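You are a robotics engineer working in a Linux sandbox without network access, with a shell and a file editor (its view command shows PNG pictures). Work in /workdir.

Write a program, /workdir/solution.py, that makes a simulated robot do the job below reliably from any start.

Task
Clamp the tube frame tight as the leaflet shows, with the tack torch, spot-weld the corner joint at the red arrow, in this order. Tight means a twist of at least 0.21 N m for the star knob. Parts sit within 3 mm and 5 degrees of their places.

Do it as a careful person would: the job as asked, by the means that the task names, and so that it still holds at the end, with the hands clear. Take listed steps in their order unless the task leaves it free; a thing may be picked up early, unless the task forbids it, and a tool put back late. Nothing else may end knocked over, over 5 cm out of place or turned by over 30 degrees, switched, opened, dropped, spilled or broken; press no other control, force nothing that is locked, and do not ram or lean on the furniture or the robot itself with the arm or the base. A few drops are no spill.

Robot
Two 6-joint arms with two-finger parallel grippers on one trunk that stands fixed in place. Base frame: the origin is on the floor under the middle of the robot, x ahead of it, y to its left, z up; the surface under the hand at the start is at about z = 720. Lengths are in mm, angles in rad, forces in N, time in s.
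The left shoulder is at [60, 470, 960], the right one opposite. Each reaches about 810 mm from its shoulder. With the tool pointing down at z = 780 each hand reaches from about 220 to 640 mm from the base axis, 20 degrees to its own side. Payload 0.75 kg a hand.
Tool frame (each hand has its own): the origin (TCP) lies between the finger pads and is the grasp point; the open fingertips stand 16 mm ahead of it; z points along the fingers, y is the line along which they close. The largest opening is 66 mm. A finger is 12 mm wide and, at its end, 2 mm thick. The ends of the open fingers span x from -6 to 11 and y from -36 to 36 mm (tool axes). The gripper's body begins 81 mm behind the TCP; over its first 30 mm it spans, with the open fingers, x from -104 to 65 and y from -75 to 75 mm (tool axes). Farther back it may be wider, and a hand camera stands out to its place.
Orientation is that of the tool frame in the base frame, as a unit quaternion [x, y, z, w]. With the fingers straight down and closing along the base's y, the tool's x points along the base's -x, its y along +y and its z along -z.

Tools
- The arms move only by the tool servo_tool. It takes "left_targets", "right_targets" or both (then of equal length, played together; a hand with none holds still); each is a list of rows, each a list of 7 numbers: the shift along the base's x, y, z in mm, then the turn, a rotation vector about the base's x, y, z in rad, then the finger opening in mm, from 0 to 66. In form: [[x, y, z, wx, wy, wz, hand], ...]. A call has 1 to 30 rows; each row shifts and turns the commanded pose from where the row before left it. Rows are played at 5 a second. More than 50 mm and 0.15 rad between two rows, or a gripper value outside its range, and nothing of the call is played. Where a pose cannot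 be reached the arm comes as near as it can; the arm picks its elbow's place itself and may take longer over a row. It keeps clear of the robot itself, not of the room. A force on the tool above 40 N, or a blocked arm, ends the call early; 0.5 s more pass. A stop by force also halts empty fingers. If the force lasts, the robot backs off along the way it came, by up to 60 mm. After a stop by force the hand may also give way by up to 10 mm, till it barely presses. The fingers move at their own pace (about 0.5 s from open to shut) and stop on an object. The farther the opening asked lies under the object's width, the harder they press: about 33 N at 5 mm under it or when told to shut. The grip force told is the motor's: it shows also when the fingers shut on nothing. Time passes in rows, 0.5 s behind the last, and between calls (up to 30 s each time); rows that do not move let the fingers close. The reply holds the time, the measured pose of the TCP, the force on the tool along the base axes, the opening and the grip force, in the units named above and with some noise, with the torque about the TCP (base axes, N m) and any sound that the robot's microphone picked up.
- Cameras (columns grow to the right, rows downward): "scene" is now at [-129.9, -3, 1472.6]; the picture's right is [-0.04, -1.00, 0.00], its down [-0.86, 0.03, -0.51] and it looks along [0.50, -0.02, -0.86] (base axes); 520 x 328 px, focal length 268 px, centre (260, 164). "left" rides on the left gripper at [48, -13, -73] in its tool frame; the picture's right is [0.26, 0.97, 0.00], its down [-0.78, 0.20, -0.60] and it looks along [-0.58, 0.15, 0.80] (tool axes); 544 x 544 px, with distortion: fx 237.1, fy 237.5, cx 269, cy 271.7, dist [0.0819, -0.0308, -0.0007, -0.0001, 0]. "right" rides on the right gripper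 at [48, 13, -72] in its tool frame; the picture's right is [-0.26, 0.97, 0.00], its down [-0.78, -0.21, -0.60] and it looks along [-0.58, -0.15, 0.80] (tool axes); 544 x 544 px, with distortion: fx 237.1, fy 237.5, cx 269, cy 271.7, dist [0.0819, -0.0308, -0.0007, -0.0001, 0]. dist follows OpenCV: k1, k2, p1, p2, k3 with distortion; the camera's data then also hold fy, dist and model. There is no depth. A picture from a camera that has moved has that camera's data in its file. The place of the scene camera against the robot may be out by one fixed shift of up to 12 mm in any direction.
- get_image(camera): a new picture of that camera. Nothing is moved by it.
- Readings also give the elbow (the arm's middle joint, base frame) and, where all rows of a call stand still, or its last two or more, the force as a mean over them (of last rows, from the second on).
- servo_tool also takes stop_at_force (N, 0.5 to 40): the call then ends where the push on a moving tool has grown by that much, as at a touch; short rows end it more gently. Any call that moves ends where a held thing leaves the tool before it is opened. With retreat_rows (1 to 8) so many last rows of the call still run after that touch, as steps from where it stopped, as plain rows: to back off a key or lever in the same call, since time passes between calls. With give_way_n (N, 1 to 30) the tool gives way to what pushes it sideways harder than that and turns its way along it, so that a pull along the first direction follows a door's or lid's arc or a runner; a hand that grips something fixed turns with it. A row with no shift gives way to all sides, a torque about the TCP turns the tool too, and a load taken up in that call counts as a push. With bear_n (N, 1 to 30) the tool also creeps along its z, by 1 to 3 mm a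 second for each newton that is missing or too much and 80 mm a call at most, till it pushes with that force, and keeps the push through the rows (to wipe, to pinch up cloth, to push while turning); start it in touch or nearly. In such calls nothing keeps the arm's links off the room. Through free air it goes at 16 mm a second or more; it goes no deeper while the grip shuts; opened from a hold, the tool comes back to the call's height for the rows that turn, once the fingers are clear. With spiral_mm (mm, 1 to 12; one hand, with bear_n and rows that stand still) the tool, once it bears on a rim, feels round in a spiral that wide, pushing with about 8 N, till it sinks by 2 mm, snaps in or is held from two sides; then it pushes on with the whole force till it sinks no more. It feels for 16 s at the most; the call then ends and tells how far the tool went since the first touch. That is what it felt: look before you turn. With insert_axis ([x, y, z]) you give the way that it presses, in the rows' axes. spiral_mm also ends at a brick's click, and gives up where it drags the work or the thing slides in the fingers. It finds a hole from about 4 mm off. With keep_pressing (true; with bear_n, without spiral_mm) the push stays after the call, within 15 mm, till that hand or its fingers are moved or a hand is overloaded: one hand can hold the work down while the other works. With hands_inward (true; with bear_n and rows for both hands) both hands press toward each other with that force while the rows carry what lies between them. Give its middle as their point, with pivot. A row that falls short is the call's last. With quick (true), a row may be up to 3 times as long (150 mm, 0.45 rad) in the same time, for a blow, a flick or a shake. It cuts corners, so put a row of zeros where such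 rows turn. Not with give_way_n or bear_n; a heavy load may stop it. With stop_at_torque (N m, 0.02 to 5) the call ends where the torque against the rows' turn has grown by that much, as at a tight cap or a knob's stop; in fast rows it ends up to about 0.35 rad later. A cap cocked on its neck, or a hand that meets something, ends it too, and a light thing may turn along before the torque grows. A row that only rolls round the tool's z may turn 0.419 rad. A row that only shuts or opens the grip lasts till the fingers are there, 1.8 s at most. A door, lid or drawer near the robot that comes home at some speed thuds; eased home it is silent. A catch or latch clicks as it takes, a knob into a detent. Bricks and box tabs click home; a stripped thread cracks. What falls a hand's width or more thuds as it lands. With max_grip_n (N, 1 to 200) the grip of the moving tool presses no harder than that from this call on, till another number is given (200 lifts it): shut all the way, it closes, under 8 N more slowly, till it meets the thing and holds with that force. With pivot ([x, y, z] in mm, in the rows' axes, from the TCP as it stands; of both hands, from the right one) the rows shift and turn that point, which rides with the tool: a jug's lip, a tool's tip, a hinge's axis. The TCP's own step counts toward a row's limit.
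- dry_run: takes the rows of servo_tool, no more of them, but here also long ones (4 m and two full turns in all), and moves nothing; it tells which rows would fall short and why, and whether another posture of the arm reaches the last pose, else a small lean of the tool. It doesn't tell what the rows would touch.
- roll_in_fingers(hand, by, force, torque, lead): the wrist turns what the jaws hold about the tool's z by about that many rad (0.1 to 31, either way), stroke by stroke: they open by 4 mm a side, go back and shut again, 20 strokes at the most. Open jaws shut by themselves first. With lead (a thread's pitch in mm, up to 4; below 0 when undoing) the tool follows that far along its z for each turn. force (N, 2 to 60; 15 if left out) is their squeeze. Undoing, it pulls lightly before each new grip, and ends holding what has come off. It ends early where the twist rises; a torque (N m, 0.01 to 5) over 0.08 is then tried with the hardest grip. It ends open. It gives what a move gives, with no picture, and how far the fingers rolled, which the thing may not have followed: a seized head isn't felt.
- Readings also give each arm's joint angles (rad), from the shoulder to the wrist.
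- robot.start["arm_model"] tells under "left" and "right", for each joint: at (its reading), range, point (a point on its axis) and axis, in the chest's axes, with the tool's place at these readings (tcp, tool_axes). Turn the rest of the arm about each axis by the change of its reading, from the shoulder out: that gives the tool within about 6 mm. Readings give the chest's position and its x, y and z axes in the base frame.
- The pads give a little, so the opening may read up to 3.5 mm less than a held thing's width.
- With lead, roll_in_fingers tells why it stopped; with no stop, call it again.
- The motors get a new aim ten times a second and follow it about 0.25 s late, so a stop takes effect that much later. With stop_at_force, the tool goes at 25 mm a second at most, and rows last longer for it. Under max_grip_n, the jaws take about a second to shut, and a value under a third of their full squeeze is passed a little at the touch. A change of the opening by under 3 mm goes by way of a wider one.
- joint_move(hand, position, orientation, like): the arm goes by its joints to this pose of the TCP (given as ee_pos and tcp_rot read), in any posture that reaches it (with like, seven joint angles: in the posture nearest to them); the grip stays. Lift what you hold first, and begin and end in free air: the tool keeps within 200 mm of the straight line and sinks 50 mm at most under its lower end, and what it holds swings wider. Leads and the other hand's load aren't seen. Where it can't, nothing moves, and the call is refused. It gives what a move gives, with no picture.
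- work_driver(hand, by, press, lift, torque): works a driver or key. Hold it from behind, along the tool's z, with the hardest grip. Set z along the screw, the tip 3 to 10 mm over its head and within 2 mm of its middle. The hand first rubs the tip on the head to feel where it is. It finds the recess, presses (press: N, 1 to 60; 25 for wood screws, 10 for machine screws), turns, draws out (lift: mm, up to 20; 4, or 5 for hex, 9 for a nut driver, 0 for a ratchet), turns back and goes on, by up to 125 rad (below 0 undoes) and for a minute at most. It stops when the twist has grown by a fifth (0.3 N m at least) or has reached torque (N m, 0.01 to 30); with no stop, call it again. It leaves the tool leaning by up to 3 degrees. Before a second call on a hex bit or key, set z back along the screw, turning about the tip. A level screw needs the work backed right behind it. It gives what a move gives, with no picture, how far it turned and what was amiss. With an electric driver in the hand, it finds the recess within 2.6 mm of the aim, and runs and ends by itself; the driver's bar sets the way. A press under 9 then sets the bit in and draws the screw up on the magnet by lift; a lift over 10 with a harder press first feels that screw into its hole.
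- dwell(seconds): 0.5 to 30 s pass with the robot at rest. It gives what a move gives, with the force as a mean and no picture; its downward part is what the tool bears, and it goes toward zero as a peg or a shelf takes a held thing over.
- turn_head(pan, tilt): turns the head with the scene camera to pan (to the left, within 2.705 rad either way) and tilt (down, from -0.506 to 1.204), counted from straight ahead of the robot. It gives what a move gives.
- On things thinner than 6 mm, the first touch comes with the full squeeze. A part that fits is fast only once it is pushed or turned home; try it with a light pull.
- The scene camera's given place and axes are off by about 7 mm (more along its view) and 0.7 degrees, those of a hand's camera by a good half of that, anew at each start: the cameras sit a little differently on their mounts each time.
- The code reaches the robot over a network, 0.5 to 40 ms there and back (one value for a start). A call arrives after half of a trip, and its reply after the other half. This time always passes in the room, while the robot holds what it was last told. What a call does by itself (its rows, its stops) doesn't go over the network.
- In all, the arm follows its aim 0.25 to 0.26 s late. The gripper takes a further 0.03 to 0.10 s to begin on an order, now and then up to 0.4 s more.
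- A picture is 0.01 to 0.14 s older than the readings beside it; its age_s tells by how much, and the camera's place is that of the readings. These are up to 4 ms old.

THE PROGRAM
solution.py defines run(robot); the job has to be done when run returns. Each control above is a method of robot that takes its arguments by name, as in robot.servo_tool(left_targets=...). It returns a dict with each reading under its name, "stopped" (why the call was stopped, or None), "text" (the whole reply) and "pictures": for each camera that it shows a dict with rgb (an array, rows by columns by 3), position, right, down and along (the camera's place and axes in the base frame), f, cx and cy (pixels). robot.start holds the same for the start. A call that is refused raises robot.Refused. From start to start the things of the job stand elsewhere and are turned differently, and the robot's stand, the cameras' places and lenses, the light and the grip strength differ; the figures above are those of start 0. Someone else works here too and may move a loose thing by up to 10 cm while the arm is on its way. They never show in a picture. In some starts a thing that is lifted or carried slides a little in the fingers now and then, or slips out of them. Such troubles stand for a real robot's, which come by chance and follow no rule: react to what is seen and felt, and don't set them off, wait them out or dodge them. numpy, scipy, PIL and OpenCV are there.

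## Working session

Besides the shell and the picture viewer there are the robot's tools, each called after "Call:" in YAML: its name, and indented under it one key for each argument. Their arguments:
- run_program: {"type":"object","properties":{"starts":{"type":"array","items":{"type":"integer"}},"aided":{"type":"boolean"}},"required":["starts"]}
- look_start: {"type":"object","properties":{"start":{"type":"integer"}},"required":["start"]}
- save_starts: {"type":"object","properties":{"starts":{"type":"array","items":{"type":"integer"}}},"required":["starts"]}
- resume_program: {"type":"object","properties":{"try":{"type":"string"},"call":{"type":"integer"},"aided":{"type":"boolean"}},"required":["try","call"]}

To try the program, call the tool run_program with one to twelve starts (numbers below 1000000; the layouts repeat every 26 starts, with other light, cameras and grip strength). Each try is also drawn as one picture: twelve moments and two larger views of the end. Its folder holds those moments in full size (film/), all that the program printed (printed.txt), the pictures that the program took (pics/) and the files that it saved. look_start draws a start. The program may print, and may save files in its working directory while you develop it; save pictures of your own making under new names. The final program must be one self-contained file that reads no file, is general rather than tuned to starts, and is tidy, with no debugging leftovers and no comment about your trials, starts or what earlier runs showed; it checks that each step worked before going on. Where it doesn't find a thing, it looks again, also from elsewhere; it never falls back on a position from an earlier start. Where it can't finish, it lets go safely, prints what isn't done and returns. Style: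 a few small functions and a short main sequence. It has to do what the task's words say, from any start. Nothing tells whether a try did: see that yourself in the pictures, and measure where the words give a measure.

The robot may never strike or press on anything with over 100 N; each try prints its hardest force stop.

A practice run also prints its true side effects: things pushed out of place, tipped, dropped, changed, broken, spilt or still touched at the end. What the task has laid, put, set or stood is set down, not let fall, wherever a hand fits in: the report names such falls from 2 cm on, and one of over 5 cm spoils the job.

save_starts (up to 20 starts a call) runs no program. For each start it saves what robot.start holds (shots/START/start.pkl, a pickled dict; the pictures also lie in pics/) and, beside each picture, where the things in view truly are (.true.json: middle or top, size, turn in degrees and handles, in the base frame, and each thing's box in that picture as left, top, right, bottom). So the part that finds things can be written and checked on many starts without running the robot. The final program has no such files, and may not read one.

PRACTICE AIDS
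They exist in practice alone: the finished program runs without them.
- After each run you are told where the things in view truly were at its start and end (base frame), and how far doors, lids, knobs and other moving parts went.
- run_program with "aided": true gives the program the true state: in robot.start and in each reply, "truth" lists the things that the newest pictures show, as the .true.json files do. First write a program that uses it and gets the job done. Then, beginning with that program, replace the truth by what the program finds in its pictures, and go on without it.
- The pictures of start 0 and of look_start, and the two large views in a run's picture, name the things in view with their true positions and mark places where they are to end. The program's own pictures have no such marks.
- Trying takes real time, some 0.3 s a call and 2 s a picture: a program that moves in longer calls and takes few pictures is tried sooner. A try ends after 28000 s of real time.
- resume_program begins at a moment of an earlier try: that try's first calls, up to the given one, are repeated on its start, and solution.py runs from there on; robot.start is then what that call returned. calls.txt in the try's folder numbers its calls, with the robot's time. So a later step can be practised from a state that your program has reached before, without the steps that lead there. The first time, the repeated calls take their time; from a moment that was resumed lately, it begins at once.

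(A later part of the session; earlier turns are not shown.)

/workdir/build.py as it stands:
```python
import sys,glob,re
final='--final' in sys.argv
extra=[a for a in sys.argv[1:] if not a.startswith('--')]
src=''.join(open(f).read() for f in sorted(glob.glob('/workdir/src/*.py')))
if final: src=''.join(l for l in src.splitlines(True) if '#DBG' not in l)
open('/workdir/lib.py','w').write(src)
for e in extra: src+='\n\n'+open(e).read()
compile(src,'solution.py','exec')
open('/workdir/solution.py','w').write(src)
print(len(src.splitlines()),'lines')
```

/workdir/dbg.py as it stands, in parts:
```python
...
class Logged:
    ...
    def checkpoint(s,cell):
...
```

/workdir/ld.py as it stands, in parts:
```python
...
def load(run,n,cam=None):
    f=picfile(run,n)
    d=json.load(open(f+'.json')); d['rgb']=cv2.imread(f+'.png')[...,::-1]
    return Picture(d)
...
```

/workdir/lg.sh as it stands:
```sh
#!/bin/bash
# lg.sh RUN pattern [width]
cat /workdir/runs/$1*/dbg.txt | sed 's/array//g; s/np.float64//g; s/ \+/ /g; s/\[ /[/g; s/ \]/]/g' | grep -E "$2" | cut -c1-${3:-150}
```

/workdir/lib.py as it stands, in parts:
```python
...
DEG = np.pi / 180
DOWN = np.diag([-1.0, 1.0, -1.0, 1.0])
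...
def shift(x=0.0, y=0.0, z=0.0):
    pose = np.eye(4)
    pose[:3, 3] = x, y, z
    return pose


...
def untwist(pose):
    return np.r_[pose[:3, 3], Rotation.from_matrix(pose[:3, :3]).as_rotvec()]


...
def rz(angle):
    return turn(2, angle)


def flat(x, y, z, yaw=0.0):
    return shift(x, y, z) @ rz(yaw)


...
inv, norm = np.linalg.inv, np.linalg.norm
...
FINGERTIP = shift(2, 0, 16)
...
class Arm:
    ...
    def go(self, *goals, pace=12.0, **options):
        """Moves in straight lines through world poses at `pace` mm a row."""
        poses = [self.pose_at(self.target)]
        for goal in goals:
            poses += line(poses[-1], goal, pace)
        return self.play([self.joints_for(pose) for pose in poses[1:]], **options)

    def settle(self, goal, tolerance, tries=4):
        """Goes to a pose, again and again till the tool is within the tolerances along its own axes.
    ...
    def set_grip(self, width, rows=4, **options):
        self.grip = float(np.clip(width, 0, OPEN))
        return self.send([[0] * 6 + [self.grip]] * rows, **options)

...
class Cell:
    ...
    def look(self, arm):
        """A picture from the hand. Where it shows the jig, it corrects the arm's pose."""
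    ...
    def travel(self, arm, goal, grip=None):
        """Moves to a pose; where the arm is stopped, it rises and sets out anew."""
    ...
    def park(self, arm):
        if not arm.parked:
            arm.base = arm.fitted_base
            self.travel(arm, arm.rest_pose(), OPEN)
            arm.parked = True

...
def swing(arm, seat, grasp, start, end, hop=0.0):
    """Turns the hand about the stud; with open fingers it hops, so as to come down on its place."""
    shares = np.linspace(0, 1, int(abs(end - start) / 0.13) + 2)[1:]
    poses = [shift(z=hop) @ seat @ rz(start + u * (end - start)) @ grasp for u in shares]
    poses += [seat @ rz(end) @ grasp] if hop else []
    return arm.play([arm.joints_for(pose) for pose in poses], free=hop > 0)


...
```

```bash
cd /workdir && ./lg.sh 020 "." 170 | grep -v twist | head -80; ./lg.sh 020 "twist" | awk '{printf "%s ", $4} END {print ""}'
```

```text
[0 938s] LEG star knob [0. 100.] from [-25. -513. -2.] right s 0.0 lean -28.0 cost [2.84 0.13 0.87] True
[2 941s] refind star knob 1.0 (16, 16, 16, 16) [1.73 -0.23 0. -0. 0. -0.] T-err [-0.27 0.77 0.] yaw -87.0 tilt 0/0.0
[4 943s] refind star knob 1.0 (16, 16, 16, 16) [0.23 -0.28 -0. 0. 0. 0.] T-err [-0.04 0.49 -0.] yaw -87.0 tilt 0/0.0
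[7 946s] gripped 31.3 [0.48 -0.19 0.03] 33.3
[9 948s] watch 0.84 (16, 16, 0, 0) [-1.96 0.16 -0. -0. -0.11 -0.] T-err [0.49 0.91 -0.8] yaw 63.0 tilt 0/0.2
[13 957s] watch 0.84 (16, 16, 0, 0) [-0.05 -0. 0.16 0. -0.02 0.] T-err [0.25 0.37 1.11] yaw 70.9 tilt 0/0.4
[13 957s] steer [1.65 0.21 -1.92 1.65 0.14 -1.86]
[14 959s] steer [-0.47 -1.68 -1.21 -0.47 -1.58 -1.05]
[15 960s] steer [-1.52 -1.01 -1.48 -1.52 -0.94 -1.5]
[16 962s] steer [-0.66 -0.37 0.75 -0.66 -0.43 0.82]
[17 963s] set on [-1.15 -0.57 1.45] T-err [0.08 1.28 1.45] yaw 72.0 tilt 0/0.3
[18 965s] cut short right None t: 965.4
[19 967s] pulled [-0.66 -0.64 1.73] T-err [-0.59 0.18 2.77] yaw 72.8 tilt 0/0.4
[22 970s] TURN right lean 32.99999999999999 half 45.0
[29 984s] refind star knob 0.84 (32, 32, 0, 0) [0.71 -0.06 -0.46 0. -3.25 0.01] T-err [0.71 -0.06 -0.46] yaw 24.0 tilt 0/3.3
[34 992s] stroke 30.8 [2.55 0.85 0.74] T-err [0. 0. -0.46] yaw 70.0 tilt 0/0.0
[42 1004s] stroke 31.3 [-3.69 0.52 -0.05] T-err [0. 0. -0.77] yaw -19.0 tilt 0/0.0
[50 1016s] stroke 31.3 [-1.74 0.45 1.52] T-err [0. 0. -1.08] yaw 73.0 tilt 0/0.0
[58 1028s] stroke 31.3 [-1.35 0.68 0.89] T-err [0. 0. -0.4] yaw -16.0 tilt 0/0.0
[66 1040s] stroke 31.3 [-0.31 0.54 -0.17] T-err [0. 0. -0.71] yaw 76.0 tilt 0/0.0
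[74 1051s] stroke 31.1 [0.15 0.64 0.34] T-err [0. 0. -1.02] yaw -12.0 tilt 0/0.0
[82 1063s] stroke 31.1 [-0.88 0.92 1.12] T-err [0. 0. -0.33] yaw 79.0 tilt 0/0.0
[90 1075s] stroke 30.5 [-1.16 0.36 0.58] T-err [0. 0. -0.65] yaw -4.0 tilt 0/0.0
[98 1087s] stroke 30.2 [-0.32 0.53 1.08] T-err [0. 0. -0.96] yaw 89.0 tilt 0/0.0
[106 1099s] stroke 30.2 [-0.79 0.65 -0.9] T-err [0. 0. -0.27] yaw 0.0 tilt 0/0.0
[114 1111s] stroke 30.2 [-0.74 0.67 0.13] T-err [0. 0. -0.58] yaw -90.0 tilt 0/0.0
[122 1123s] stroke 30.2 [-0.59 0.65 -0.23] T-err [0. 0. -0.9] yaw -1.0 tilt 0/0.0
[130 1135s] stroke 30.2 [-0.26 0.59 -0.21] T-err [0. 0. -0.21] yaw 89.0 tilt 0/0.0
[138 1148s] stroke 30.2 [-0.21 0.35 2.01] T-err [0. 0. -0.52] yaw 0.0 tilt 0/0.0
[146 1160s] stroke 30.2 [0.4 0.66 0.75] T-err [0. 0. -0.83] yaw -90.0 tilt 0/0.0
[154 1172s] stroke 30.2 [0.05 0.63 0.36] T-err [0. 0. -0.15] yaw 1.0 tilt 0/0.0
[162 1184s] stroke 30.5 [-1.97 0.76 0.61] T-err [0. 0. -0.46] yaw -89.0 tilt 0/0.0
[170 1196s] stroke 30.2 [0.77 0.46 0.22] T-err [0. 0. -0.77] yaw 1.0 tilt 0/0.0
[178 1207s] stroke 30.2 [0.08 0.84 0.04] T-err [0. 0. -1.] yaw -89.0 tilt 0/0.0
[186 1219s] stroke 30.2 [-0.34 0.77 0.92] T-err [0. 0. 0.] yaw 1.0 tilt 0/0.0
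[194 1232s] stroke 30.2 [0.35 0.65 -0.62] T-err [0. 0. 0.] yaw -90.0 tilt 0/0.0
[202 1244s] stroke 30.2 [-0.41 0.46 0.6] T-err [0. 0. 0.] yaw 0.0 tilt 0/0.0
[210 1256s] stroke 30.2 [-0.08 0.66 0.74] T-err [0. 0. 1.] yaw -90.0 tilt 0/0.0
[218 1268s] stroke 30.2 [-0.18 0.76 -0.51] T-err [0. 0. 1.] yaw 0.0 tilt 0/0.0
[226 1280s] stroke 30.8 [-0.47 0.76 0.52] T-err [0. 0. 1.] yaw 53.0 tilt 0/0.0
[230 1285s] cut short right stopped in row 3 (right hand): the force on the tool passed its limit at 40 N (the readings are from after the stop); the commanded pose is no
[232 1288s] AGAIN the knob is not tight yet
[236 1295s] survey [('sho', -49, -91, 30, 89, 0.7)]
[236 1295s] TURN right lean 32.99999999999999 half 45.0
[240 1302s] refind star knob 0.84 (32, 32, 0, 0) [1.02 -0.36 -2.25 0. -4.09 0.] T-err [0.98 0.47 -1.25] yaw 54.0 tilt 0/4.1
[246 1311s] stroke 30.8 [-0.33 0.69 0.44] T-err [0. 0. 1.] yaw 54.0 tilt 0/0.0
[251 1318s] CHECKPOINT 251 t 1317.7
[251 1318s] LEG star knob [0. -100.] from [184. -491. -2.] right s 0.0 lean 47.0 cost [19.41 8.85 1.17] True
[254 1330s] refind star knob 0.35 (16, 16, 16, 4) [-1.35 -0.69 -0. 0. -0. 0.] T-err [-2.35 -0.69 -0.] yaw -47.0 tilt 0/0.0
[254 1330s] AGAIN the star knob is not where it was
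[256 1335s] survey [('sho', -49, -90, 30, 89, 0.8)]
[258 1339s] knob? [184. -491.] [184. -491.] 25.54676 T-err [-1. -0. 0.] yaw -47.0 tilt 0/0.0
[258 1339s] LEG star knob [0. -100.] from [184. -491. -2.] right s 0.0 lean 47.0 cost [19.41 8.85 1.17] True
[260 1349s] refind star knob 0.7 (16, 16, 16, 8) [-1.47 -0.89 -0. 0. -0. 0.] T-err [-2.47 -0.89 -0.] yaw -47.0 tilt 0/0.0
[262 1351s] refind star knob 0.88 (16, 14, 16, 13) [0.14 0.13 -0. 0. -0. 0.] T-err [-2.33 -0.76 -0.] yaw -47.0 tilt 0/0.0
[265 1354s] gripped 30.2 [-2.04 -1.38 -0.04] 32.7
[267 1356s] watch 0.81 (16, 13, 0, 0) [-0.73 0.11 -0.29 -0. -0.03 0.] T-err [-3.1 -1.15 0.27] yaw -16.1 tilt 0/0.2
[271 1367s] watch 0.81 (16, 13, 0, 0) [-0.19 0. -0.45 0. -0.17 -0.] T-err [-3.43 0.49 0.66] yaw -15.9 tilt 0/0.5
[271 1367s] steer [1.44 0.91 1.57 1.44 0.98 1.75]
[272 1368s] steer [2.08 1.09 2.05 2.08 0.92 2.06]
[273 1370s] steer [2.36 0.38 1.95 2.36 0.2 2.1]
[274 1371s] steer [2.17 1.67 2.44 2.17 1.61 2.52]
[275 1373s] steer [1.43 0.22 0.35 1.43 0.22 0.43]
[276 1374s] set on [0.5 0.37 3.28] T-err [-3.38 1.91 0.28] yaw -15.9 tilt 0/0.4
[278 1378s] pulled [-4.51 -1.01 5.9] T-err [-1.83 3.67 0.27] yaw -16.2 tilt 1/1.2
[280 1383s] watch 0.81 (16, 13, 0, 0) [-0.17 0. -0.4 0. -0.09 -0.] T-err [-3.75 0.97 -0.03] yaw -16.7 tilt 1/0.8
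[280 1383s] steer [-3.18 -3.13 -2.89 -3.18 -2.94 -3.16]
[281 1384s] steer [-3.42 -3.99 -2.59 -3.42 -4.07 -2.82]
[282 1386s] steer [-2.95 -2.8 -2.81 -2.95 -2.8 -3.]
[283 1388s] steer [-1.53 -2.11 -2.23 -1.53 -2.02 -2.22]
[284 1389s] steer [0.22 -0.04 0.55 0.22 0.06 0.48]
[285 1390s] set on [1.63 6.05 3.83] T-err [-3.57 2.13 0.83] yaw -16.1 tilt 1/1.4
[287 1394s] pulled [0.54 0.32 9.98] T-err [-1.98 4.63 0.68] yaw -16.1 tilt 2/1.9
[289 1399s] watch 0.75 (16, 12, 0, 0) [-0.13 0. -0.32 0. -0.05 -0.] T-err [-3.8 0.99 0.43] yaw -15.9 tilt 1/0.9
[289 1399s] steer [2.9 1.9 2.34 2.9 1.94 2.53]
[290 1401s] steer [1.49 -0.18 0.03 1.49 -0.41 0.06]
[291 1402s] steer [0.49 0.08 -0.46 0.49 -0.02 -0.49]
[292 1404s] set on [1.25 3.17 3.62] T-err [-3.88 1.36 0.62] yaw -15.8 tilt 0/0.8
[294 1408s] pulled [-1.92 -0.5 7.79] T-err [-2.04 4.56 0.41] yaw -16.3 tilt 1/0.7
[296 1412s] watch 0.81 (16, 13, 0, 0) [-0.08 0. -0.21 0. 0.04 -0.] T-err [-4.06 0.57 0.03] yaw -15.7 tilt 1/0.3
0.03 0.1 0.09 0.04 0.13 0.09 -0.01 -0.01 -0.01 0.0 0.1 0.03 -0.05 -0.09 -0.02 0.02 -0.02 0.02 0.02 0.03 -0.02 -0.05 0.07 0.04 0.02 0.06 -0.07 0.07 0.09 0.05 0.03 0.06 0.12 0.1 0.14 0.07 -0.0 -0.0 0.03 0.16 -0.05 0.0 0.06 0.1 0.15 -0.03 0.0 -0.05 -0.01 0.09 -0.05 0.07 -0.03 -0.01 0.0 -0.01 -0.01 0.04 0.01 0.04 0.1 -0.01 0.07 0.01 0.01 -0.0 0.0 0.08 0.08 0.06 0.07 0.06 0.07 0.09 0.08 0.01 0.0 0.08 0.05 0.07 0.06 0.05 0.0 0.02 -0.03 -0.04 0.01 0.09 0.09 0.03 0.09 0.03 0.1 0.09 0.02 0.0 0.06 -0.01 0.01 0.01 -0.09 -0.0 0.07 0.17 0.09 0.02 -0.02 -0.06 0.02 -0.0 0.06 0.03 -0.03 -0.07 -0.02 -0.02 -0.07 -0.3 -0.09 0.03 -0.08 -0.27 -0.11 -0.11 -0.09 -0.24 -0.34 
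```

```bash
cd /workdir && ./lg.sh 020 "twist|stroke" 100 | tail -22; python3 - <<'EOF'
import pickle,numpy as np
np.set_printoptions(precision=3,suppress=True,linewidth=200)
log,_=pickle.load(open('/workdir/runs/020_start17/log.pkl','rb'))
print(log[17][3]['text'].split('\n')[-3:])
for n,name,kw,rep in log[217:231]+log[245:250]:
    print(n,len(kw.get('right_targets',[])),rep['right_ee_pos'],rep['right_ft_force'],rep['right_ft_torque'],rep['right_grip_width'])
EOF
python3 show.py -1,4 20 254 262 267 271
```

```text
[207 1250s] twist -0.0 30.2 [(-44.0, 40.0)]
[210 1256s] stroke 30.2 [-0.08 0.66 0.74] T-err [0. 0. 1.] yaw -90.0 tilt 0/0.0
[211 1258s] twist 0.06 30.2 [(-63.0, 40.0)]
[212 1259s] twist 0.03 30.2 [(-81.0, 40.0)]
[213 1260s] twist -0.03 30.2 [(-99.0, 40.0)]
[214 1261s] twist -0.07 30.2 [(-116.0, 40.0)]
[215 1262s] twist -0.02 30.2 [(-134.0, 40.0)]
[218 1268s] stroke 30.2 [-0.18 0.76 -0.51] T-err [0. 0. 1.] yaw 0.0 tilt 0/0.0
[219 1270s] twist -0.02 30.2 [(-153.0, 40.0)]
[220 1271s] twist -0.07 30.2 [(-170.0, 40.0)]
[221 1272s] twist -0.3 30.5 [(178.0, 40.0)]
[222 1273s] twist -0.09 30.0 [(174.0, 40.0)]
[223 1274s] twist 0.03 28.1 [(172.0, 40.0)]
[226 1280s] stroke 30.8 [-0.47 0.76 0.52] T-err [0. 0. 1.] yaw 53.0 tilt 0/0.0
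[227 1282s] twist -0.08 30.5 [(172.0, 40.0)]
[228 1283s] twist -0.27 30.0 [(171.0, 40.0)]
[229 1284s] twist -0.11 28.6 [(171.0, 40.0)]
[230 1285s] twist -0.11 24.3 [(171.0, 40.0)]
[246 1311s] stroke 30.8 [-0.33 0.69 0.44] T-err [0. 0. 1.] yaw 54.0 tilt 0/0.0
[247 1312s] twist -0.09 30.5 [(171.0, 40.0)]
[248 1314s] twist -0.24 30.5 [(171.0, 40.0)]
[249 1315s] twist -0.34 29.7 [(169.0, 40.0)]
['chest position: [-0.1, 0.1, 960.1]', 'chest axes: [[1.0, 0.0, 0.0001], [0.0, 1.0, 0.0], [-0.0001, 0.0, 1.0]]', 'head pan, tilt: [-0.175, 0.962]']
218 1 [515.7, -17.7, 791.9] [-10.4, -6.9, 4.5] [-0.12, -0.17, -0.07] 30.2
219 4 [513.2, -17.6, 791.7] [17.1, 13.8, -7.0] [0.04, 0.28, 0.21] 30.2
220 3 [510.7, -16.4, 791.6] [15.4, 12.2, -5.8] [-0.04, 0.38, 0.28] 30.2
221 4 [507.5, -14.4, 791.1] [-12.4, -15.1, 6.4] [0.36, -0.03, 0.54] 30.5
222 3 [502.7, -12.4, 790.0] [-16.3, -18.7, 7.8] [0.37, 0.02, 0.33] 30.0
223 3 [497.3, -8.3, 789.2] [-23.0, -23.8, 10.5] [0.26, 0.03, 0.12] 28.1
224 1 [501.9, -9.3, 786.4] [-4.5, -5.8, 3.9] [-0.21, 0.2, -0.2] 45.9
225 17 [516.6, -17.5, 791.1] [-17.2, -11.1, 3.3] [-0.01, -0.25, -0.16] 45.9
226 1 [515.7, -16.9, 791.2] [-18.3, -13.6, 3.3] [0.16, -0.4, -0.25] 30.8
227 4 [512.4, -20.0, 791.2] [14.9, 10.1, -4.9] [-0.07, 0.32, 0.29] 30.5
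228 3 [508.9, -19.4, 791.2] [11.4, 7.6, -2.8] [-0.17, 0.42, 0.49] 30.0
229 4 [502.7, -18.5, 789.9] [-20.0, -20.7, 11.9] [0.21, -0.05, 0.22] 28.6
230 3 [497.6, -18.3, 788.3] [-0.8, 0.9, 6.7] [-0.29, 0.11, 0.01] 24.3
231 1 [498.8, -15.9, 789.8] [2.2, 3.9, -0.1] [-0.33, 0.13, -0.07] 46.2
246 1 [515.6, -16.7, 791.1] [-16.7, -11.9, 4.7] [0.22, -0.12, -0.13] 30.8
247 4 [512.7, -18.8, 791.2] [14.9, 10.2, -5.7] [-0.07, 0.29, 0.28] 30.5
248 3 [509.8, -17.8, 791.1] [13.1, 8.9, -1.5] [-0.09, 0.47, 0.51] 30.5
249 4 [504.1, -16.6, 789.9] [-19.9, -22.8, 13.8] [0.49, 0.17, 0.72] 29.7
250 1 [505.5, -14.9, 787.7] [-9.8, -11.5, 4.4] [-0.27, 0.28, -0.05] 45.6
```

View /workdir/tmp/a.png

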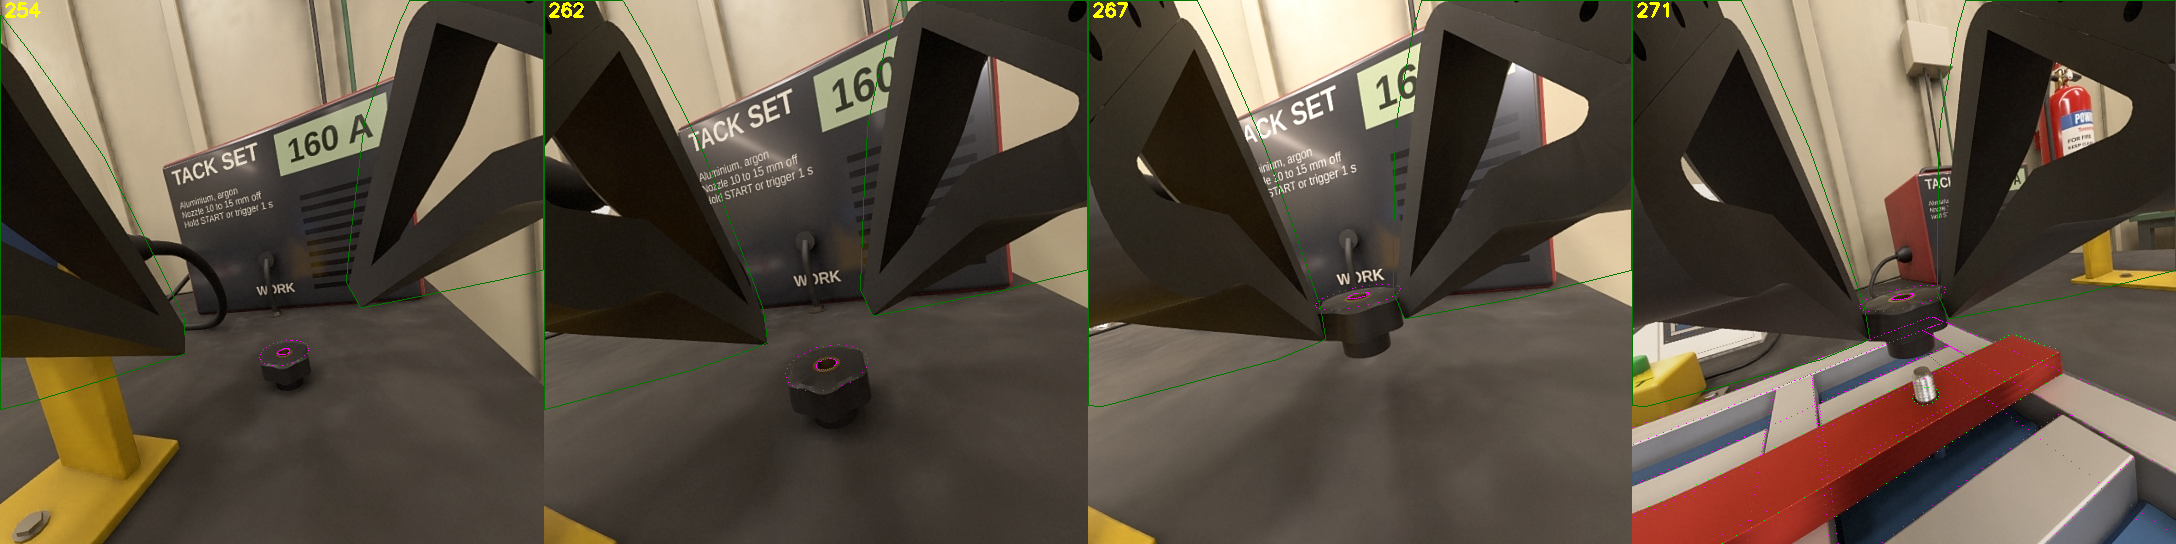

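```bash
cd /workdir && python3 - <<'EOF'
import pickle,numpy as np
np.set_printoptions(precision=3,suppress=True,linewidth=200)
log,_=pickle.load(open('/workdir/runs/020_start17/log.pkl','rb'))
print([l for l in log[17][3]['text'].split('\n') if 'reach' in l])
for n,name,kw,rep in log[15:22]:
    print(n,len(kw.get('right_targets',[])),np.array(kw['right_targets']).sum(0)[:6] if 'right_targets' in kw else '',rep['right_ee_pos'],np.array(rep['right_joint angles'])[[0,1,3,4,5,6]],rep['right_ft_force'])
import glob
for f in sorted(glob.glob('/workdir/runs/*/log.pkl'))[-9:]:
    try: log,_=pickle.load(open(f,'rb'))
    except Exception as e: continue
    for n,name,kw,rep in log:
        for l in rep.get('text','').split('\n'):
            if 'reach' in l: print(f[14:26],n,l[:250])
EOF
cat > exp/r7.py <<'EOF'
RESUME='/workdir/runs/018_start17/state_28.pkl'
TWIST_STEP, TIGHT = 4*DEG, 0.55
def resumed(cell):
    arm=cell.right; seat=flat(0,-100,41,30*DEG); knob=[p for p in cell.parts if p.kind=='star knob' and p.placed][0]
    grasp=shift(0,0,10-12)@DOWN@inv(FINGERTIP); half=60*DEG; start=-half
    for k in range(7):
        swing(arm,seat,grasp,start,half,6); start=half
        arm.set_grip(0,1)
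        for a in ([-60] if k<3 else [-15,*range(-20,-81,-4)] if k==3 else range(56,20,-4)):
            swing(arm,seat,grasp,start,a*DEG); start=a*DEG
            log(k,a,'w',arm.width,'tw',round(arm.twist,2),'off',untwist(inv(seat@rz(start)@grasp)@arm.pose)*[1,1,1,57,57,57],cell.robot.yaw(knob))
            if arm.width<28.5: break
        arm.set_grip(46,1); log('opened',cell.robot.yaw(knob))
    arm.go(shift(z=30)@arm.pose); cell.park(arm); cell.robot.checkpoint(cell)
EOF
python3 build.py exp/r7.py
```

```text
['right hand out of reach, approached as far as the arm can: row 8 (row 8: joint 6 at its end (1 is at the shoulder); short by 2.0 mm and 0.087 rad)']
16 5 [ 0.492 -0.85   0.818 -0.    -0.001 -0.001] [514.6, -19.6, 806.9] [0.663 1.016 0.846 0.466 0.993 2.072] [0.1, -0.3, 3.5]
17 5 [  0.49   -0.322 -13.437   0.001   0.001   0.001] [515.2, -19.1, 797.5] [0.661 1.031 0.85  0.478 0.97  2.056] [-5.2, -3.5, 6.4]
18 11 [-8.667  7.559  3.303  0.05   0.062 -1.04 ] [508.2, -16.8, 797.0] [0.777 0.888 1.14  0.08  0.602 3.053] [12.2, 13.3, -4.5]
19 4 [ 7.888  7.599 48.392  0.045 -0.046 -0.001] [507.5, -17.4, 798.7] [0.777 0.885 1.133 0.08  0.623 3.054] [4.9, 5.9, -25.8]
20 1 [ -3.437  -3.137 -23.964  -0.026   0.026   0.   ] [507.5, -17.4, 798.7] [0.775 0.885 1.133 0.084 0.625 3.054] [6.2, 7.6, -17.9]
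21 1 [0. 0. 0. 0. 0. 0.] [511.5, -15.3, 813.5] [0.773 0.866 1.127 0.084 0.623 3.054] [1.6, 1.2, -5.5]
22 8 [ 5.613  2.426 59.287  0.04  -0.029 -0.006] [520.8, -11.0, 873.1] [0.766 0.785 1.091 0.089 0.682 3.06 ] [1.9, 2.7, -6.7]
014_start17/ 355 right hand out of reach, approached as far as the arm can: row 2 (row 2: joint 2 at its end (1 is at the shoulder); short by 4.0 mm and 0.0 rad)
020_start17/ 18 right hand out of reach, approached as far as the arm can: row 8 (row 8: joint 6 at its end (1 is at the shoulder); short by 2.0 mm and 0.087 rad)
1415 lines
```

Call:
resume_program:
  try: "018_start17"
  call: 712
  aided: true

```text
start 17: the program ran to its end; ended at 1290 s after 73 calls; force stops 0; side effects: none; picture: runs/021_start17/film.png
truly, at the start (base frame, mm): long tube middle [517.0, 115.0, 730.0], turned -8.0 degrees; long tube middle [520.0, 181.0, 730.0], turned 0.0 degrees; cross tube middle [445.0, 225.0, 730.0], turned 0.0 degrees; cross tube middle [666.0, 231.0, 730.0], turned -7.0 degrees; cross tube middle [460.0, 273.0, 730.0], turned 0.0 degrees; cross tube middle [635.0, 275.0, 730.0], turned 0.0 degrees; short tube middle [418.0, -358.0, 730.0], turned -29.0 degrees; short tube middle [422.0, -439.0, 730.0], turned -176.0 degrees; short tube middle [532.0, -330.0, 730.0], turned -10.0 degrees; short tube middle [542.0, -387.0, 730.0], turned -9.0 degrees; short tube middle [694.0, -353.0, 730.0], turned -71.0 degrees; short tube middle [641.0, -459.0, 730.0], turned 73.0 degrees; clamp bar middle [616.0, 379.0, 725.0], turned 165.0 degrees; star knob middle [492.0, -624.0, 730.0], turned -93.0 degrees; tack torch middle [547.0, -530.0, 800.0], turned 180.0 degrees; frame jig middle [515.0, -110.0, 746.0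], turned -90.0 degrees
truly, at the end (base frame, mm): long tube middle [425.0, -110.0, 742.0], turned -90.0 degrees; long tube middle [605.0, -110.0, 742.0], turned -90.0 degrees; cross tube middle [516.0, -260.0, 742.0], turned -180.0 degrees; cross tube middle [516.0, -160.0, 742.0], turned 180.0 degrees; cross tube middle [516.0, 40.0, 742.0], turned 0.0 degrees; cross tube middle [516.0, -60.0, 742.0], turned -180.0 degrees; short tube middle [480.0, -9.0, 742.0], turned -90.0 degrees; short tube middle [480.0, -209.0, 742.0], turned -90.0 degrees; short tube middle [550.0, -9.0, 742.0], turned 90.0 degrees; short tube middle [550.0, -210.0, 742.0], turned -90.0 degrees; short tube middle [550.0, -110.0, 742.0], turned 90.0 degrees; short tube middle [480.0, -110.0, 742.0], turned -90.0 degrees; clamp bar middle [515.0, -111.0, 757.0], turned -90.0 degrees; star knob middle [700.0, -601.0, 730.0], turned 47.0 degrees; star knob middle [515.0, -210.0, 772.0], turned 93.0 degrees; tack torch middle [547.0, -530.0, 800.0], turned 180.0 degrees
real 67 s
```

```bash
cd /workdir && ./lg.sh 021 "." 130 | cut -d']' -f2- | head -70
```

```text
 cut short right stopped in row 9 (right hand): the arm was blocked; the commanded pose is now the measured one t: 1199.8
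 0 -60 w 38.1 tw -0.98 off [1.68 0.58 10.83 1.09 0.66 -83.73] [(113.0, 41.0)]
 opened [(113.0, 41.0)]
 1 -60 w 0.0 tw -0.01 off [-5.71 2.75 -12.61 0.22 -2.02 1.77] [(113.0, 41.0)]
 opened [(112.0, 41.0)]
 2 -60 w 30.5 tw -0.01 off [-0.36 0.63 -5.37 1.2 -1.44 0.9] [(-14.0, 41.0)]
 opened [(-14.0, 41.0)]
 3 -15 w 30.2 tw -0.02 off [1.65 1.61 -1.76 1.09 0.66 0.51] [(-89.0, 41.0)]
 3 -20 w 30.5 tw -0.02 off [1.68 1.6 -1.67 1.39 0.47 0.69] [(-95.0, 41.0)]
 3 -24 w 30.5 tw -0.05 off [1.6 1.61 -1.47 1.43 0.16 0.59] [(-98.0, 41.0)]
 3 -28 w 30.5 tw 0.01 off [1.8 1.53 -1.57 1.57 0.07 0.26] [(-102.0, 41.0)]
 3 -32 w 30.5 tw 0.03 off [2.01 1.53 -1.58 1.58 0.1 0.27] [(-106.0, 41.0)]
 3 -36 w 30.5 tw -0.07 off [2.21 1.42 -1.77 1.58 -0.23 0.4] [(-110.0, 41.0)]
 3 -40 w 30.5 tw 0.01 off [2.41 1.39 -1.87 1.47 -0.32 0.43] [(-114.0, 41.0)]
 3 -44 w 30.5 tw -0.01 off [2.48 1.26 -1.87 1.46 -0.41 0.24] [(-118.0, 41.0)]
 3 -48 w 30.5 tw -0.03 off [2.66 1.19 -1.87 1.43 -0.61 0.31] [(-122.0, 40.0)]
 3 -52 w 30.5 tw 0.04 off [2.73 1.14 -1.88 1.52 -0.72 0.29] [(-126.0, 40.0)]
 3 -56 w 30.5 tw 0.03 off [2.89 1.04 -1.99 1.57 -0.96 0.29] [(-131.0, 40.0)]
 3 -60 w 30.5 tw -0.02 off [2.81 0.94 -1.9 1.61 -1.19 -0.04] [(-134.0, 40.0)]
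 3 -64 w 30.5 tw -0.08 off [3.04 0.77 -2. 1.59 -1.17 -0.19] [(-138.0, 40.0)]
 3 -68 w 30.5 tw -0.0 off [3.17 0.63 -2.1 1.54 -1.27 0.19] [(-143.0, 40.0)]
 3 -72 w 30.5 tw -0.02 off [3.14 0.48 -1.8 1.48 -1.36 0.21] [(-146.0, 40.0)]
 3 -76 w 30.5 tw -0.0 off [3.17 0.4 -1.9 1.41 -1.45 0.47] [(-151.0, 40.0)]
 3 -80 w 30.5 tw -0.02 off [3.19 0.32 -1.81 1.44 -1.58 0.12] [(-154.0, 40.0)]
 opened [(-155.0, 40.0)]
 4 56 w 30.8 tw -0.04 off [-2.75 0.49 -1.57 -0.34 -0.16 -0.21] [(-164.0, 40.0)]
 4 52 w 30.8 tw -0.03 off [-2.74 0.5 -1.48 -0.2 0.1 0.02] [(-168.0, 40.0)]
 4 48 w 30.8 tw 0.01 off [-2.5 0.8 -1.37 -0.18 -0.05 0.17] [(-173.0, 40.0)]
 4 44 w 30.5 tw -0.07 off [-2.37 0.99 -1.47 -0.14 -0.04 0.09] [(-177.0, 40.0)]
 4 40 w 30.5 tw -0.03 off [-2.32 1.19 -1.47 -0.16 0.05 0.06] [(179.0, 40.0)]
 4 36 w 30.5 tw -0.02 off [-2.26 1.18 -1.47 -0.12 0.06 0.04] [(175.0, 40.0)]
 4 32 w 30.5 tw -0.02 off [-2.1 0.99 -1.37 -0.02 -0.04 0.3] [(171.0, 40.0)]
 4 28 w 30.5 tw -0.02 off [-2.04 1.05 -1.37 0.02 -0.05 0.1] [(167.0, 40.0)]
 4 24 w 30.5 tw 0.03 off [-1.94 1.18 -1.37 0.16 -0.01 0.2] [(163.0, 40.0)]
 opened [(163.0, 40.0)]
 5 56 w 30.5 tw -0.01 off [0.96 0.64 -1.08 -0.18 -0.01 -0.05] [(159.0, 40.0)]
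 5 52 w 30.5 tw -0.05 off [1.01 0.7 -0.99 -0.21 0.09 -0.07] [(155.0, 40.0)]
 5 48 w 30.5 tw -0.05 off [0.94 0.68 -1. -0.31 0.28 -0.08] [(151.0, 40.0)]
 5 44 w 30.5 tw -0.0 off [1.03 0.84 -1.01 -0.4 0.48 0.02] [(147.0, 40.0)]
 5 40 w 30.5 tw -0.08 off [1.09 0.9 -0.92 -0.25 0.56 -0.19] [(144.0, 40.0)]
 5 36 w 30.5 tw -0.05 off [1.02 0.92 -0.81 -0.29 0.5 -0.22] [(140.0, 40.0)]
 5 32 w 30.5 tw -0.04 off [1.09 0.98 -0.81 -0.13 0.56 0.05] [(136.0, 40.0)]
 5 28 w 30.2 tw -0.09 off [1.21 1.12 -0.82 0.03 0.62 -0.16] [(132.0, 40.0)]
 5 24 w 30.2 tw 0.02 off [1.23 1.09 -0.72 0.09 0.6 -0.01] [(128.0, 40.0)]
 opened [(128.0, 40.0)]
 6 56 w 30.8 tw -0.05 off [0.67 0.76 0.71 -0.26 0.07 -0.21] [(124.0, 40.0)]
 6 52 w 30.8 tw -0.06 off [0.62 0.76 0.7 -0.29 0.18 -0.31] [(120.0, 40.0)]
 6 48 w 30.8 tw 0.0 off [0.66 0.75 0.79 -0.38 0.37 0.01] [(116.0, 40.0)]
 6 44 w 30.8 tw -0.03 off [0.62 0.86 0.79 -0.4 0.48 -0.39] [(112.0, 40.0)]
 6 40 w 30.8 tw -0.03 off [0.68 0.95 0.89 -0.34 0.49 -0.29] [(108.0, 40.0)]
 6 36 w 30.8 tw -0.04 off [0.7 1.15 0.87 -0.06 0.78 -0.06] [(104.0, 40.0)]
 6 32 w 30.8 tw -0.12 off [0.87 1.19 0.87 0.01 0.78 -0.36] [(101.0, 40.0)]
 6 28 w 30.8 tw -0.02 off [0.91 1.19 0.87 -0.02 0.71 0.1] [(96.0, 40.0)]
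 6 24 w 30.8 tw -0.05 off [0.99 1.26 0.97 0.04 0.7 -0.16] [(93.0, 40.0)]
 opened [(93.0, 40.0)]
 CHECKPOINT 73 t 1289.9
```

```bash
cd /workdir && tail -1 runs/021_start17/calls.txt && cat > exp/r7.py <<'EOF'
RESUME='/workdir/runs/021_start17/state_73.pkl'
def resumed(cell):
    arm=cell.right; seat=flat(0,-100,41,30*DEG); knob=[p for p in cell.parts if p.kind=='star knob' and p.placed][0]
    grasp=shift(0,0,10-12)@DOWN@inv(FINGERTIP); half=60*DEG; start=half
    cell.travel(arm,shift(z=28)@seat@rz(half)@grasp,46); cell.look(arm)
    arm.settle(shift(z=15) @ seat @ rz(half) @ grasp, (2, 2, 4))
    for k in range(3):
        for _ in range(2): swing(arm,seat,grasp,start,half,6); start=half
        arm.set_grip(0,1)
        for a in ([20,*range(16,-41,-3)] if k==0 else range(57,20,-3)):
            swing(arm,seat,grasp,start,a*DEG); start=a*DEG
            log(k,a,'w',arm.width,'tw',round(arm.twist,2),'off',(untwist(inv(seat@rz(start)@grasp)@arm.pose)*[1,1,1,57,57,57]).round(1)[[0,1,2,5]],cell.robot.yaw(knob))
            if arm.width<28.5: break
        arm.set_grip(46,1); log('opened',cell.robot.yaw(knob))
    arm.go(shift(z=30)@arm.pose); cell.park(arm); cell.robot.checkpoint(cell)
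EOF
python3 build.py exp/r7.py
```

```text
785 1289.9 s servo_tool
1416 lines
```

Call:
resume_program:
  try: "021_start17"
  call: 785
  aided: true

```text
start 17: the program ran to its end; ended at 1354 s after 63 calls; force stops 0; side effects: none; picture: runs/022_start17/film.png
truly, at the start (base frame, mm): long tube middle [517.0, 115.0, 730.0], turned -8.0 degrees; long tube middle [520.0, 181.0, 730.0], turned 0.0 degrees; cross tube middle [445.0, 225.0, 730.0], turned 0.0 degrees; cross tube middle [666.0, 231.0, 730.0], turned -7.0 degrees; cross tube middle [460.0, 273.0, 730.0], turned 0.0 degrees; cross tube middle [635.0, 275.0, 730.0], turned 0.0 degrees; short tube middle [418.0, -358.0, 730.0], turned -29.0 degrees; short tube middle [422.0, -439.0, 730.0], turned -176.0 degrees; short tube middle [532.0, -330.0, 730.0], turned -10.0 degrees; short tube middle [542.0, -387.0, 730.0], turned -9.0 degrees; short tube middle [694.0, -353.0, 730.0], turned -71.0 degrees; short tube middle [641.0, -459.0, 730.0], turned 73.0 degrees; clamp bar middle [616.0, 379.0, 725.0], turned 165.0 degrees; star knob middle [492.0, -624.0, 730.0], turned -93.0 degrees; tack torch middle [547.0, -530.0, 800.0], turned 180.0 degrees; frame jig middle [515.0, -110.0, 746.0], turned -90.0 degrees
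truly, at the end (base frame, mm): long tube middle [425.0, -110.0, 742.0], turned -90.0 degrees; long tube middle [605.0, -110.0, 742.0], turned -90.0 degrees; cross tube middle [516.0, -260.0, 742.0], turned -180.0 degrees; cross tube middle [516.0, -160.0, 742.0], turned 180.0 degrees; cross tube middle [516.0, 40.0, 742.0], turned 0.0 degrees; cross tube middle [516.0, -60.0, 742.0], turned -180.0 degrees; short tube middle [480.0, -9.0, 742.0], turned -90.0 degrees; short tube middle [480.0, -209.0, 742.0], turned -90.0 degrees; short tube middle [550.0, -9.0, 742.0], turned 90.0 degrees; short tube middle [550.0, -210.0, 742.0], turned -90.0 degrees; short tube middle [550.0, -110.0, 742.0], turned 90.0 degrees; short tube middle [480.0, -110.0, 742.0], turned -90.0 degrees; clamp bar middle [515.0, -111.0, 757.0], turned -90.0 degrees; star knob middle [700.0, -601.0, 730.0], turned 47.0 degrees; star knob middle [515.0, -210.0, 772.0], turned 6.0 degrees; tack torch middle [547.0, -530.0, 800.0], turned 180.0 degrees
real 54 s
```

```bash
cd /workdir && ./lg.sh 022 "." 130 | cut -d']' -f2- | head -70
```

```text
 0 20 w 31.3 tw -0.18 off [0.7 1.4 1.6 -0.8] [(53.0, 40.0)]
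 0 16 w 31.3 tw -0.22 off [0.6 1.2 1.6 -0.8] [(49.0, 40.0)]
 0 13 w 31.3 tw -0.19 off [0.6 1.2 1.6 -0.6] [(46.0, 40.0)]
 0 10 w 31.3 tw -0.24 off [0.7 1.2 1.7 -0.8] [(43.0, 40.0)]
 0 7 w 31.3 tw -0.24 off [0.7 1.2 1.7 -0.8] [(40.0, 40.0)]
 0 4 w 31.3 tw -0.3 off [0.8 1.2 1.7 -1.1] [(38.0, 40.0)]
 0 1 w 31.3 tw -0.34 off [0.9 1.3 1.7 -1.4] [(35.0, 40.0)]
 0 -2 w 31.3 tw -0.35 off [0.8 1.3 1.7 -1.2] [(32.0, 40.0)]
 0 -5 w 31.1 tw -0.26 off [1. 1.4 1.7 -1.3] [(31.0, 40.0)]
 0 -8 w 31.1 tw -0.19 off [0.7 1.3 1.7 -0.9] [(31.0, 40.0)]
 0 -11 w 30.5 tw -0.15 off [0.3 1.3 1.8 -0.5] [(31.0, 40.0)]
 0 -14 w 30.5 tw -0.24 off [-0.2 1.4 1.8 -1.1] [(31.0, 40.0)]
 0 -17 w 30.5 tw -0.28 off [-0.1 1.2 1.8 -1.2] [(29.0, 40.0)]
 0 -20 w 30.5 tw -0.34 off [-0.5 1.2 1.9 -1.2] [(27.0, 40.0)]
 0 -23 w 30.5 tw -0.44 off [-0.4 1.2 1.9 -1.7] [(24.0, 40.0)]
 0 -26 w 30.5 tw -0.48 off [-0.1 1.1 2. -1.7] [(22.0, 40.0)]
 0 -29 w 30.5 tw -0.42 off [-0. 1. 2.1 -1.6] [(19.0, 40.0)]
 0 -32 w 30.5 tw -0.44 off [0. 0.9 2.1 -2.] [(17.0, 40.0)]
 0 -35 w 30.5 tw -0.53 off [0.4 0.8 2.1 -2.] [(15.0, 40.0)]
 0 -38 w 30.5 tw -0.64 off [0.4 0.8 1.9 -2.5] [(13.0, 40.0)]
 opened [(12.0, 40.0)]
 1 57 w 30.5 tw -0.27 off [0.1 1.2 1.8 -1.] [(12.0, 40.0)]
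 1 54 w 30.2 tw -0.48 off [0.1 1.2 1.8 -2.] [(12.0, 40.0)]
 1 51 w 30.5 tw -0.53 off [0.7 1. 1.9 -2.2] [(12.0, 40.0)]
 1 48 w 30.5 tw -0.66 off [0.8 1. 1.9 -2.9] [(10.0, 40.0)]
 1 45 w 30.5 tw -0.63 off [1.5 1. 2.1 -2.5] [(9.0, 40.0)]
 1 42 w 30.8 tw -0.62 off [2. 1. 2.2 -2.9] [(9.0, 40.0)]
 1 39 w 31.1 tw -0.62 off [2.6 1. 2.2 -2.6] [(9.0, 40.0)]
 1 36 w 31.1 tw -0.35 off [3.6 0.8 2.3 -1.7] [(9.0, 40.0)]
 1 33 w 30.8 tw -0.61 off [4.3 0.8 2.4 -2.1] [(9.0, 40.0)]
 1 30 w 30.2 tw -0.47 off [5.2 1.2 2.2 -1.9] [(8.0, 40.0)]
 1 27 w 30.0 tw -0.57 off [5.8 1.2 2.3 -2.1] [(8.0, 40.0)]
 1 24 w 30.5 tw -0.19 off [5.7 1.1 2.4 -0.9] [(8.0, 40.0)]
 1 21 w 30.2 tw -0.25 off [5.1 1. 2.4 -0.7] [(8.0, 40.0)]
 opened [(8.0, 40.0)]
 2 57 w 30.8 tw -0.08 off [-0.2 1.1 2.7 -0.2] [(8.0, 40.0)]
 2 54 w 30.5 tw -0.23 off [-0.2 1.3 2.7 -0.9] [(8.0, 40.0)]
 2 51 w 30.5 tw -0.36 off [-0.1 1.3 2.7 -1.7] [(8.0, 40.0)]
 2 48 w 30.5 tw -0.58 off [0.4 1.2 2.8 -2.4] [(8.0, 40.0)]
 2 45 w 30.5 tw -0.61 off [0.6 1.2 2.6 -2.6] [(8.0, 40.0)]
 2 42 w 30.8 tw -0.65 off [1.6 1. 2.7 -2.7] [(7.0, 40.0)]
 2 39 w 31.1 tw -0.58 off [2.5 1.1 2.7 -2.5] [(7.0, 40.0)]
 2 36 w 31.1 tw -0.58 off [3.3 1. 2.7 -2.3] [(7.0, 40.0)]
 2 33 w 30.8 tw -0.41 off [4.2 1.1 3. -1.6] [(7.0, 40.0)]
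 2 30 w 30.8 tw -0.69 off [4.5 0.9 3.1 -2.8] [(6.0, 40.0)]
 2 27 w 30.2 tw -0.37 off [6. 1.4 3. -1.2] [(6.0, 40.0)]
 2 24 w 30.0 tw -0.53 off [6.3 1.2 3.1 -2.1] [(6.0, 40.0)]
 2 21 w 30.5 tw -0.08 off [6. 1.2 3.3 -0.5] [(6.0, 40.0)]
 opened [(6.0, 40.0)]
 CHECKPOINT 63 t 1353.7
```

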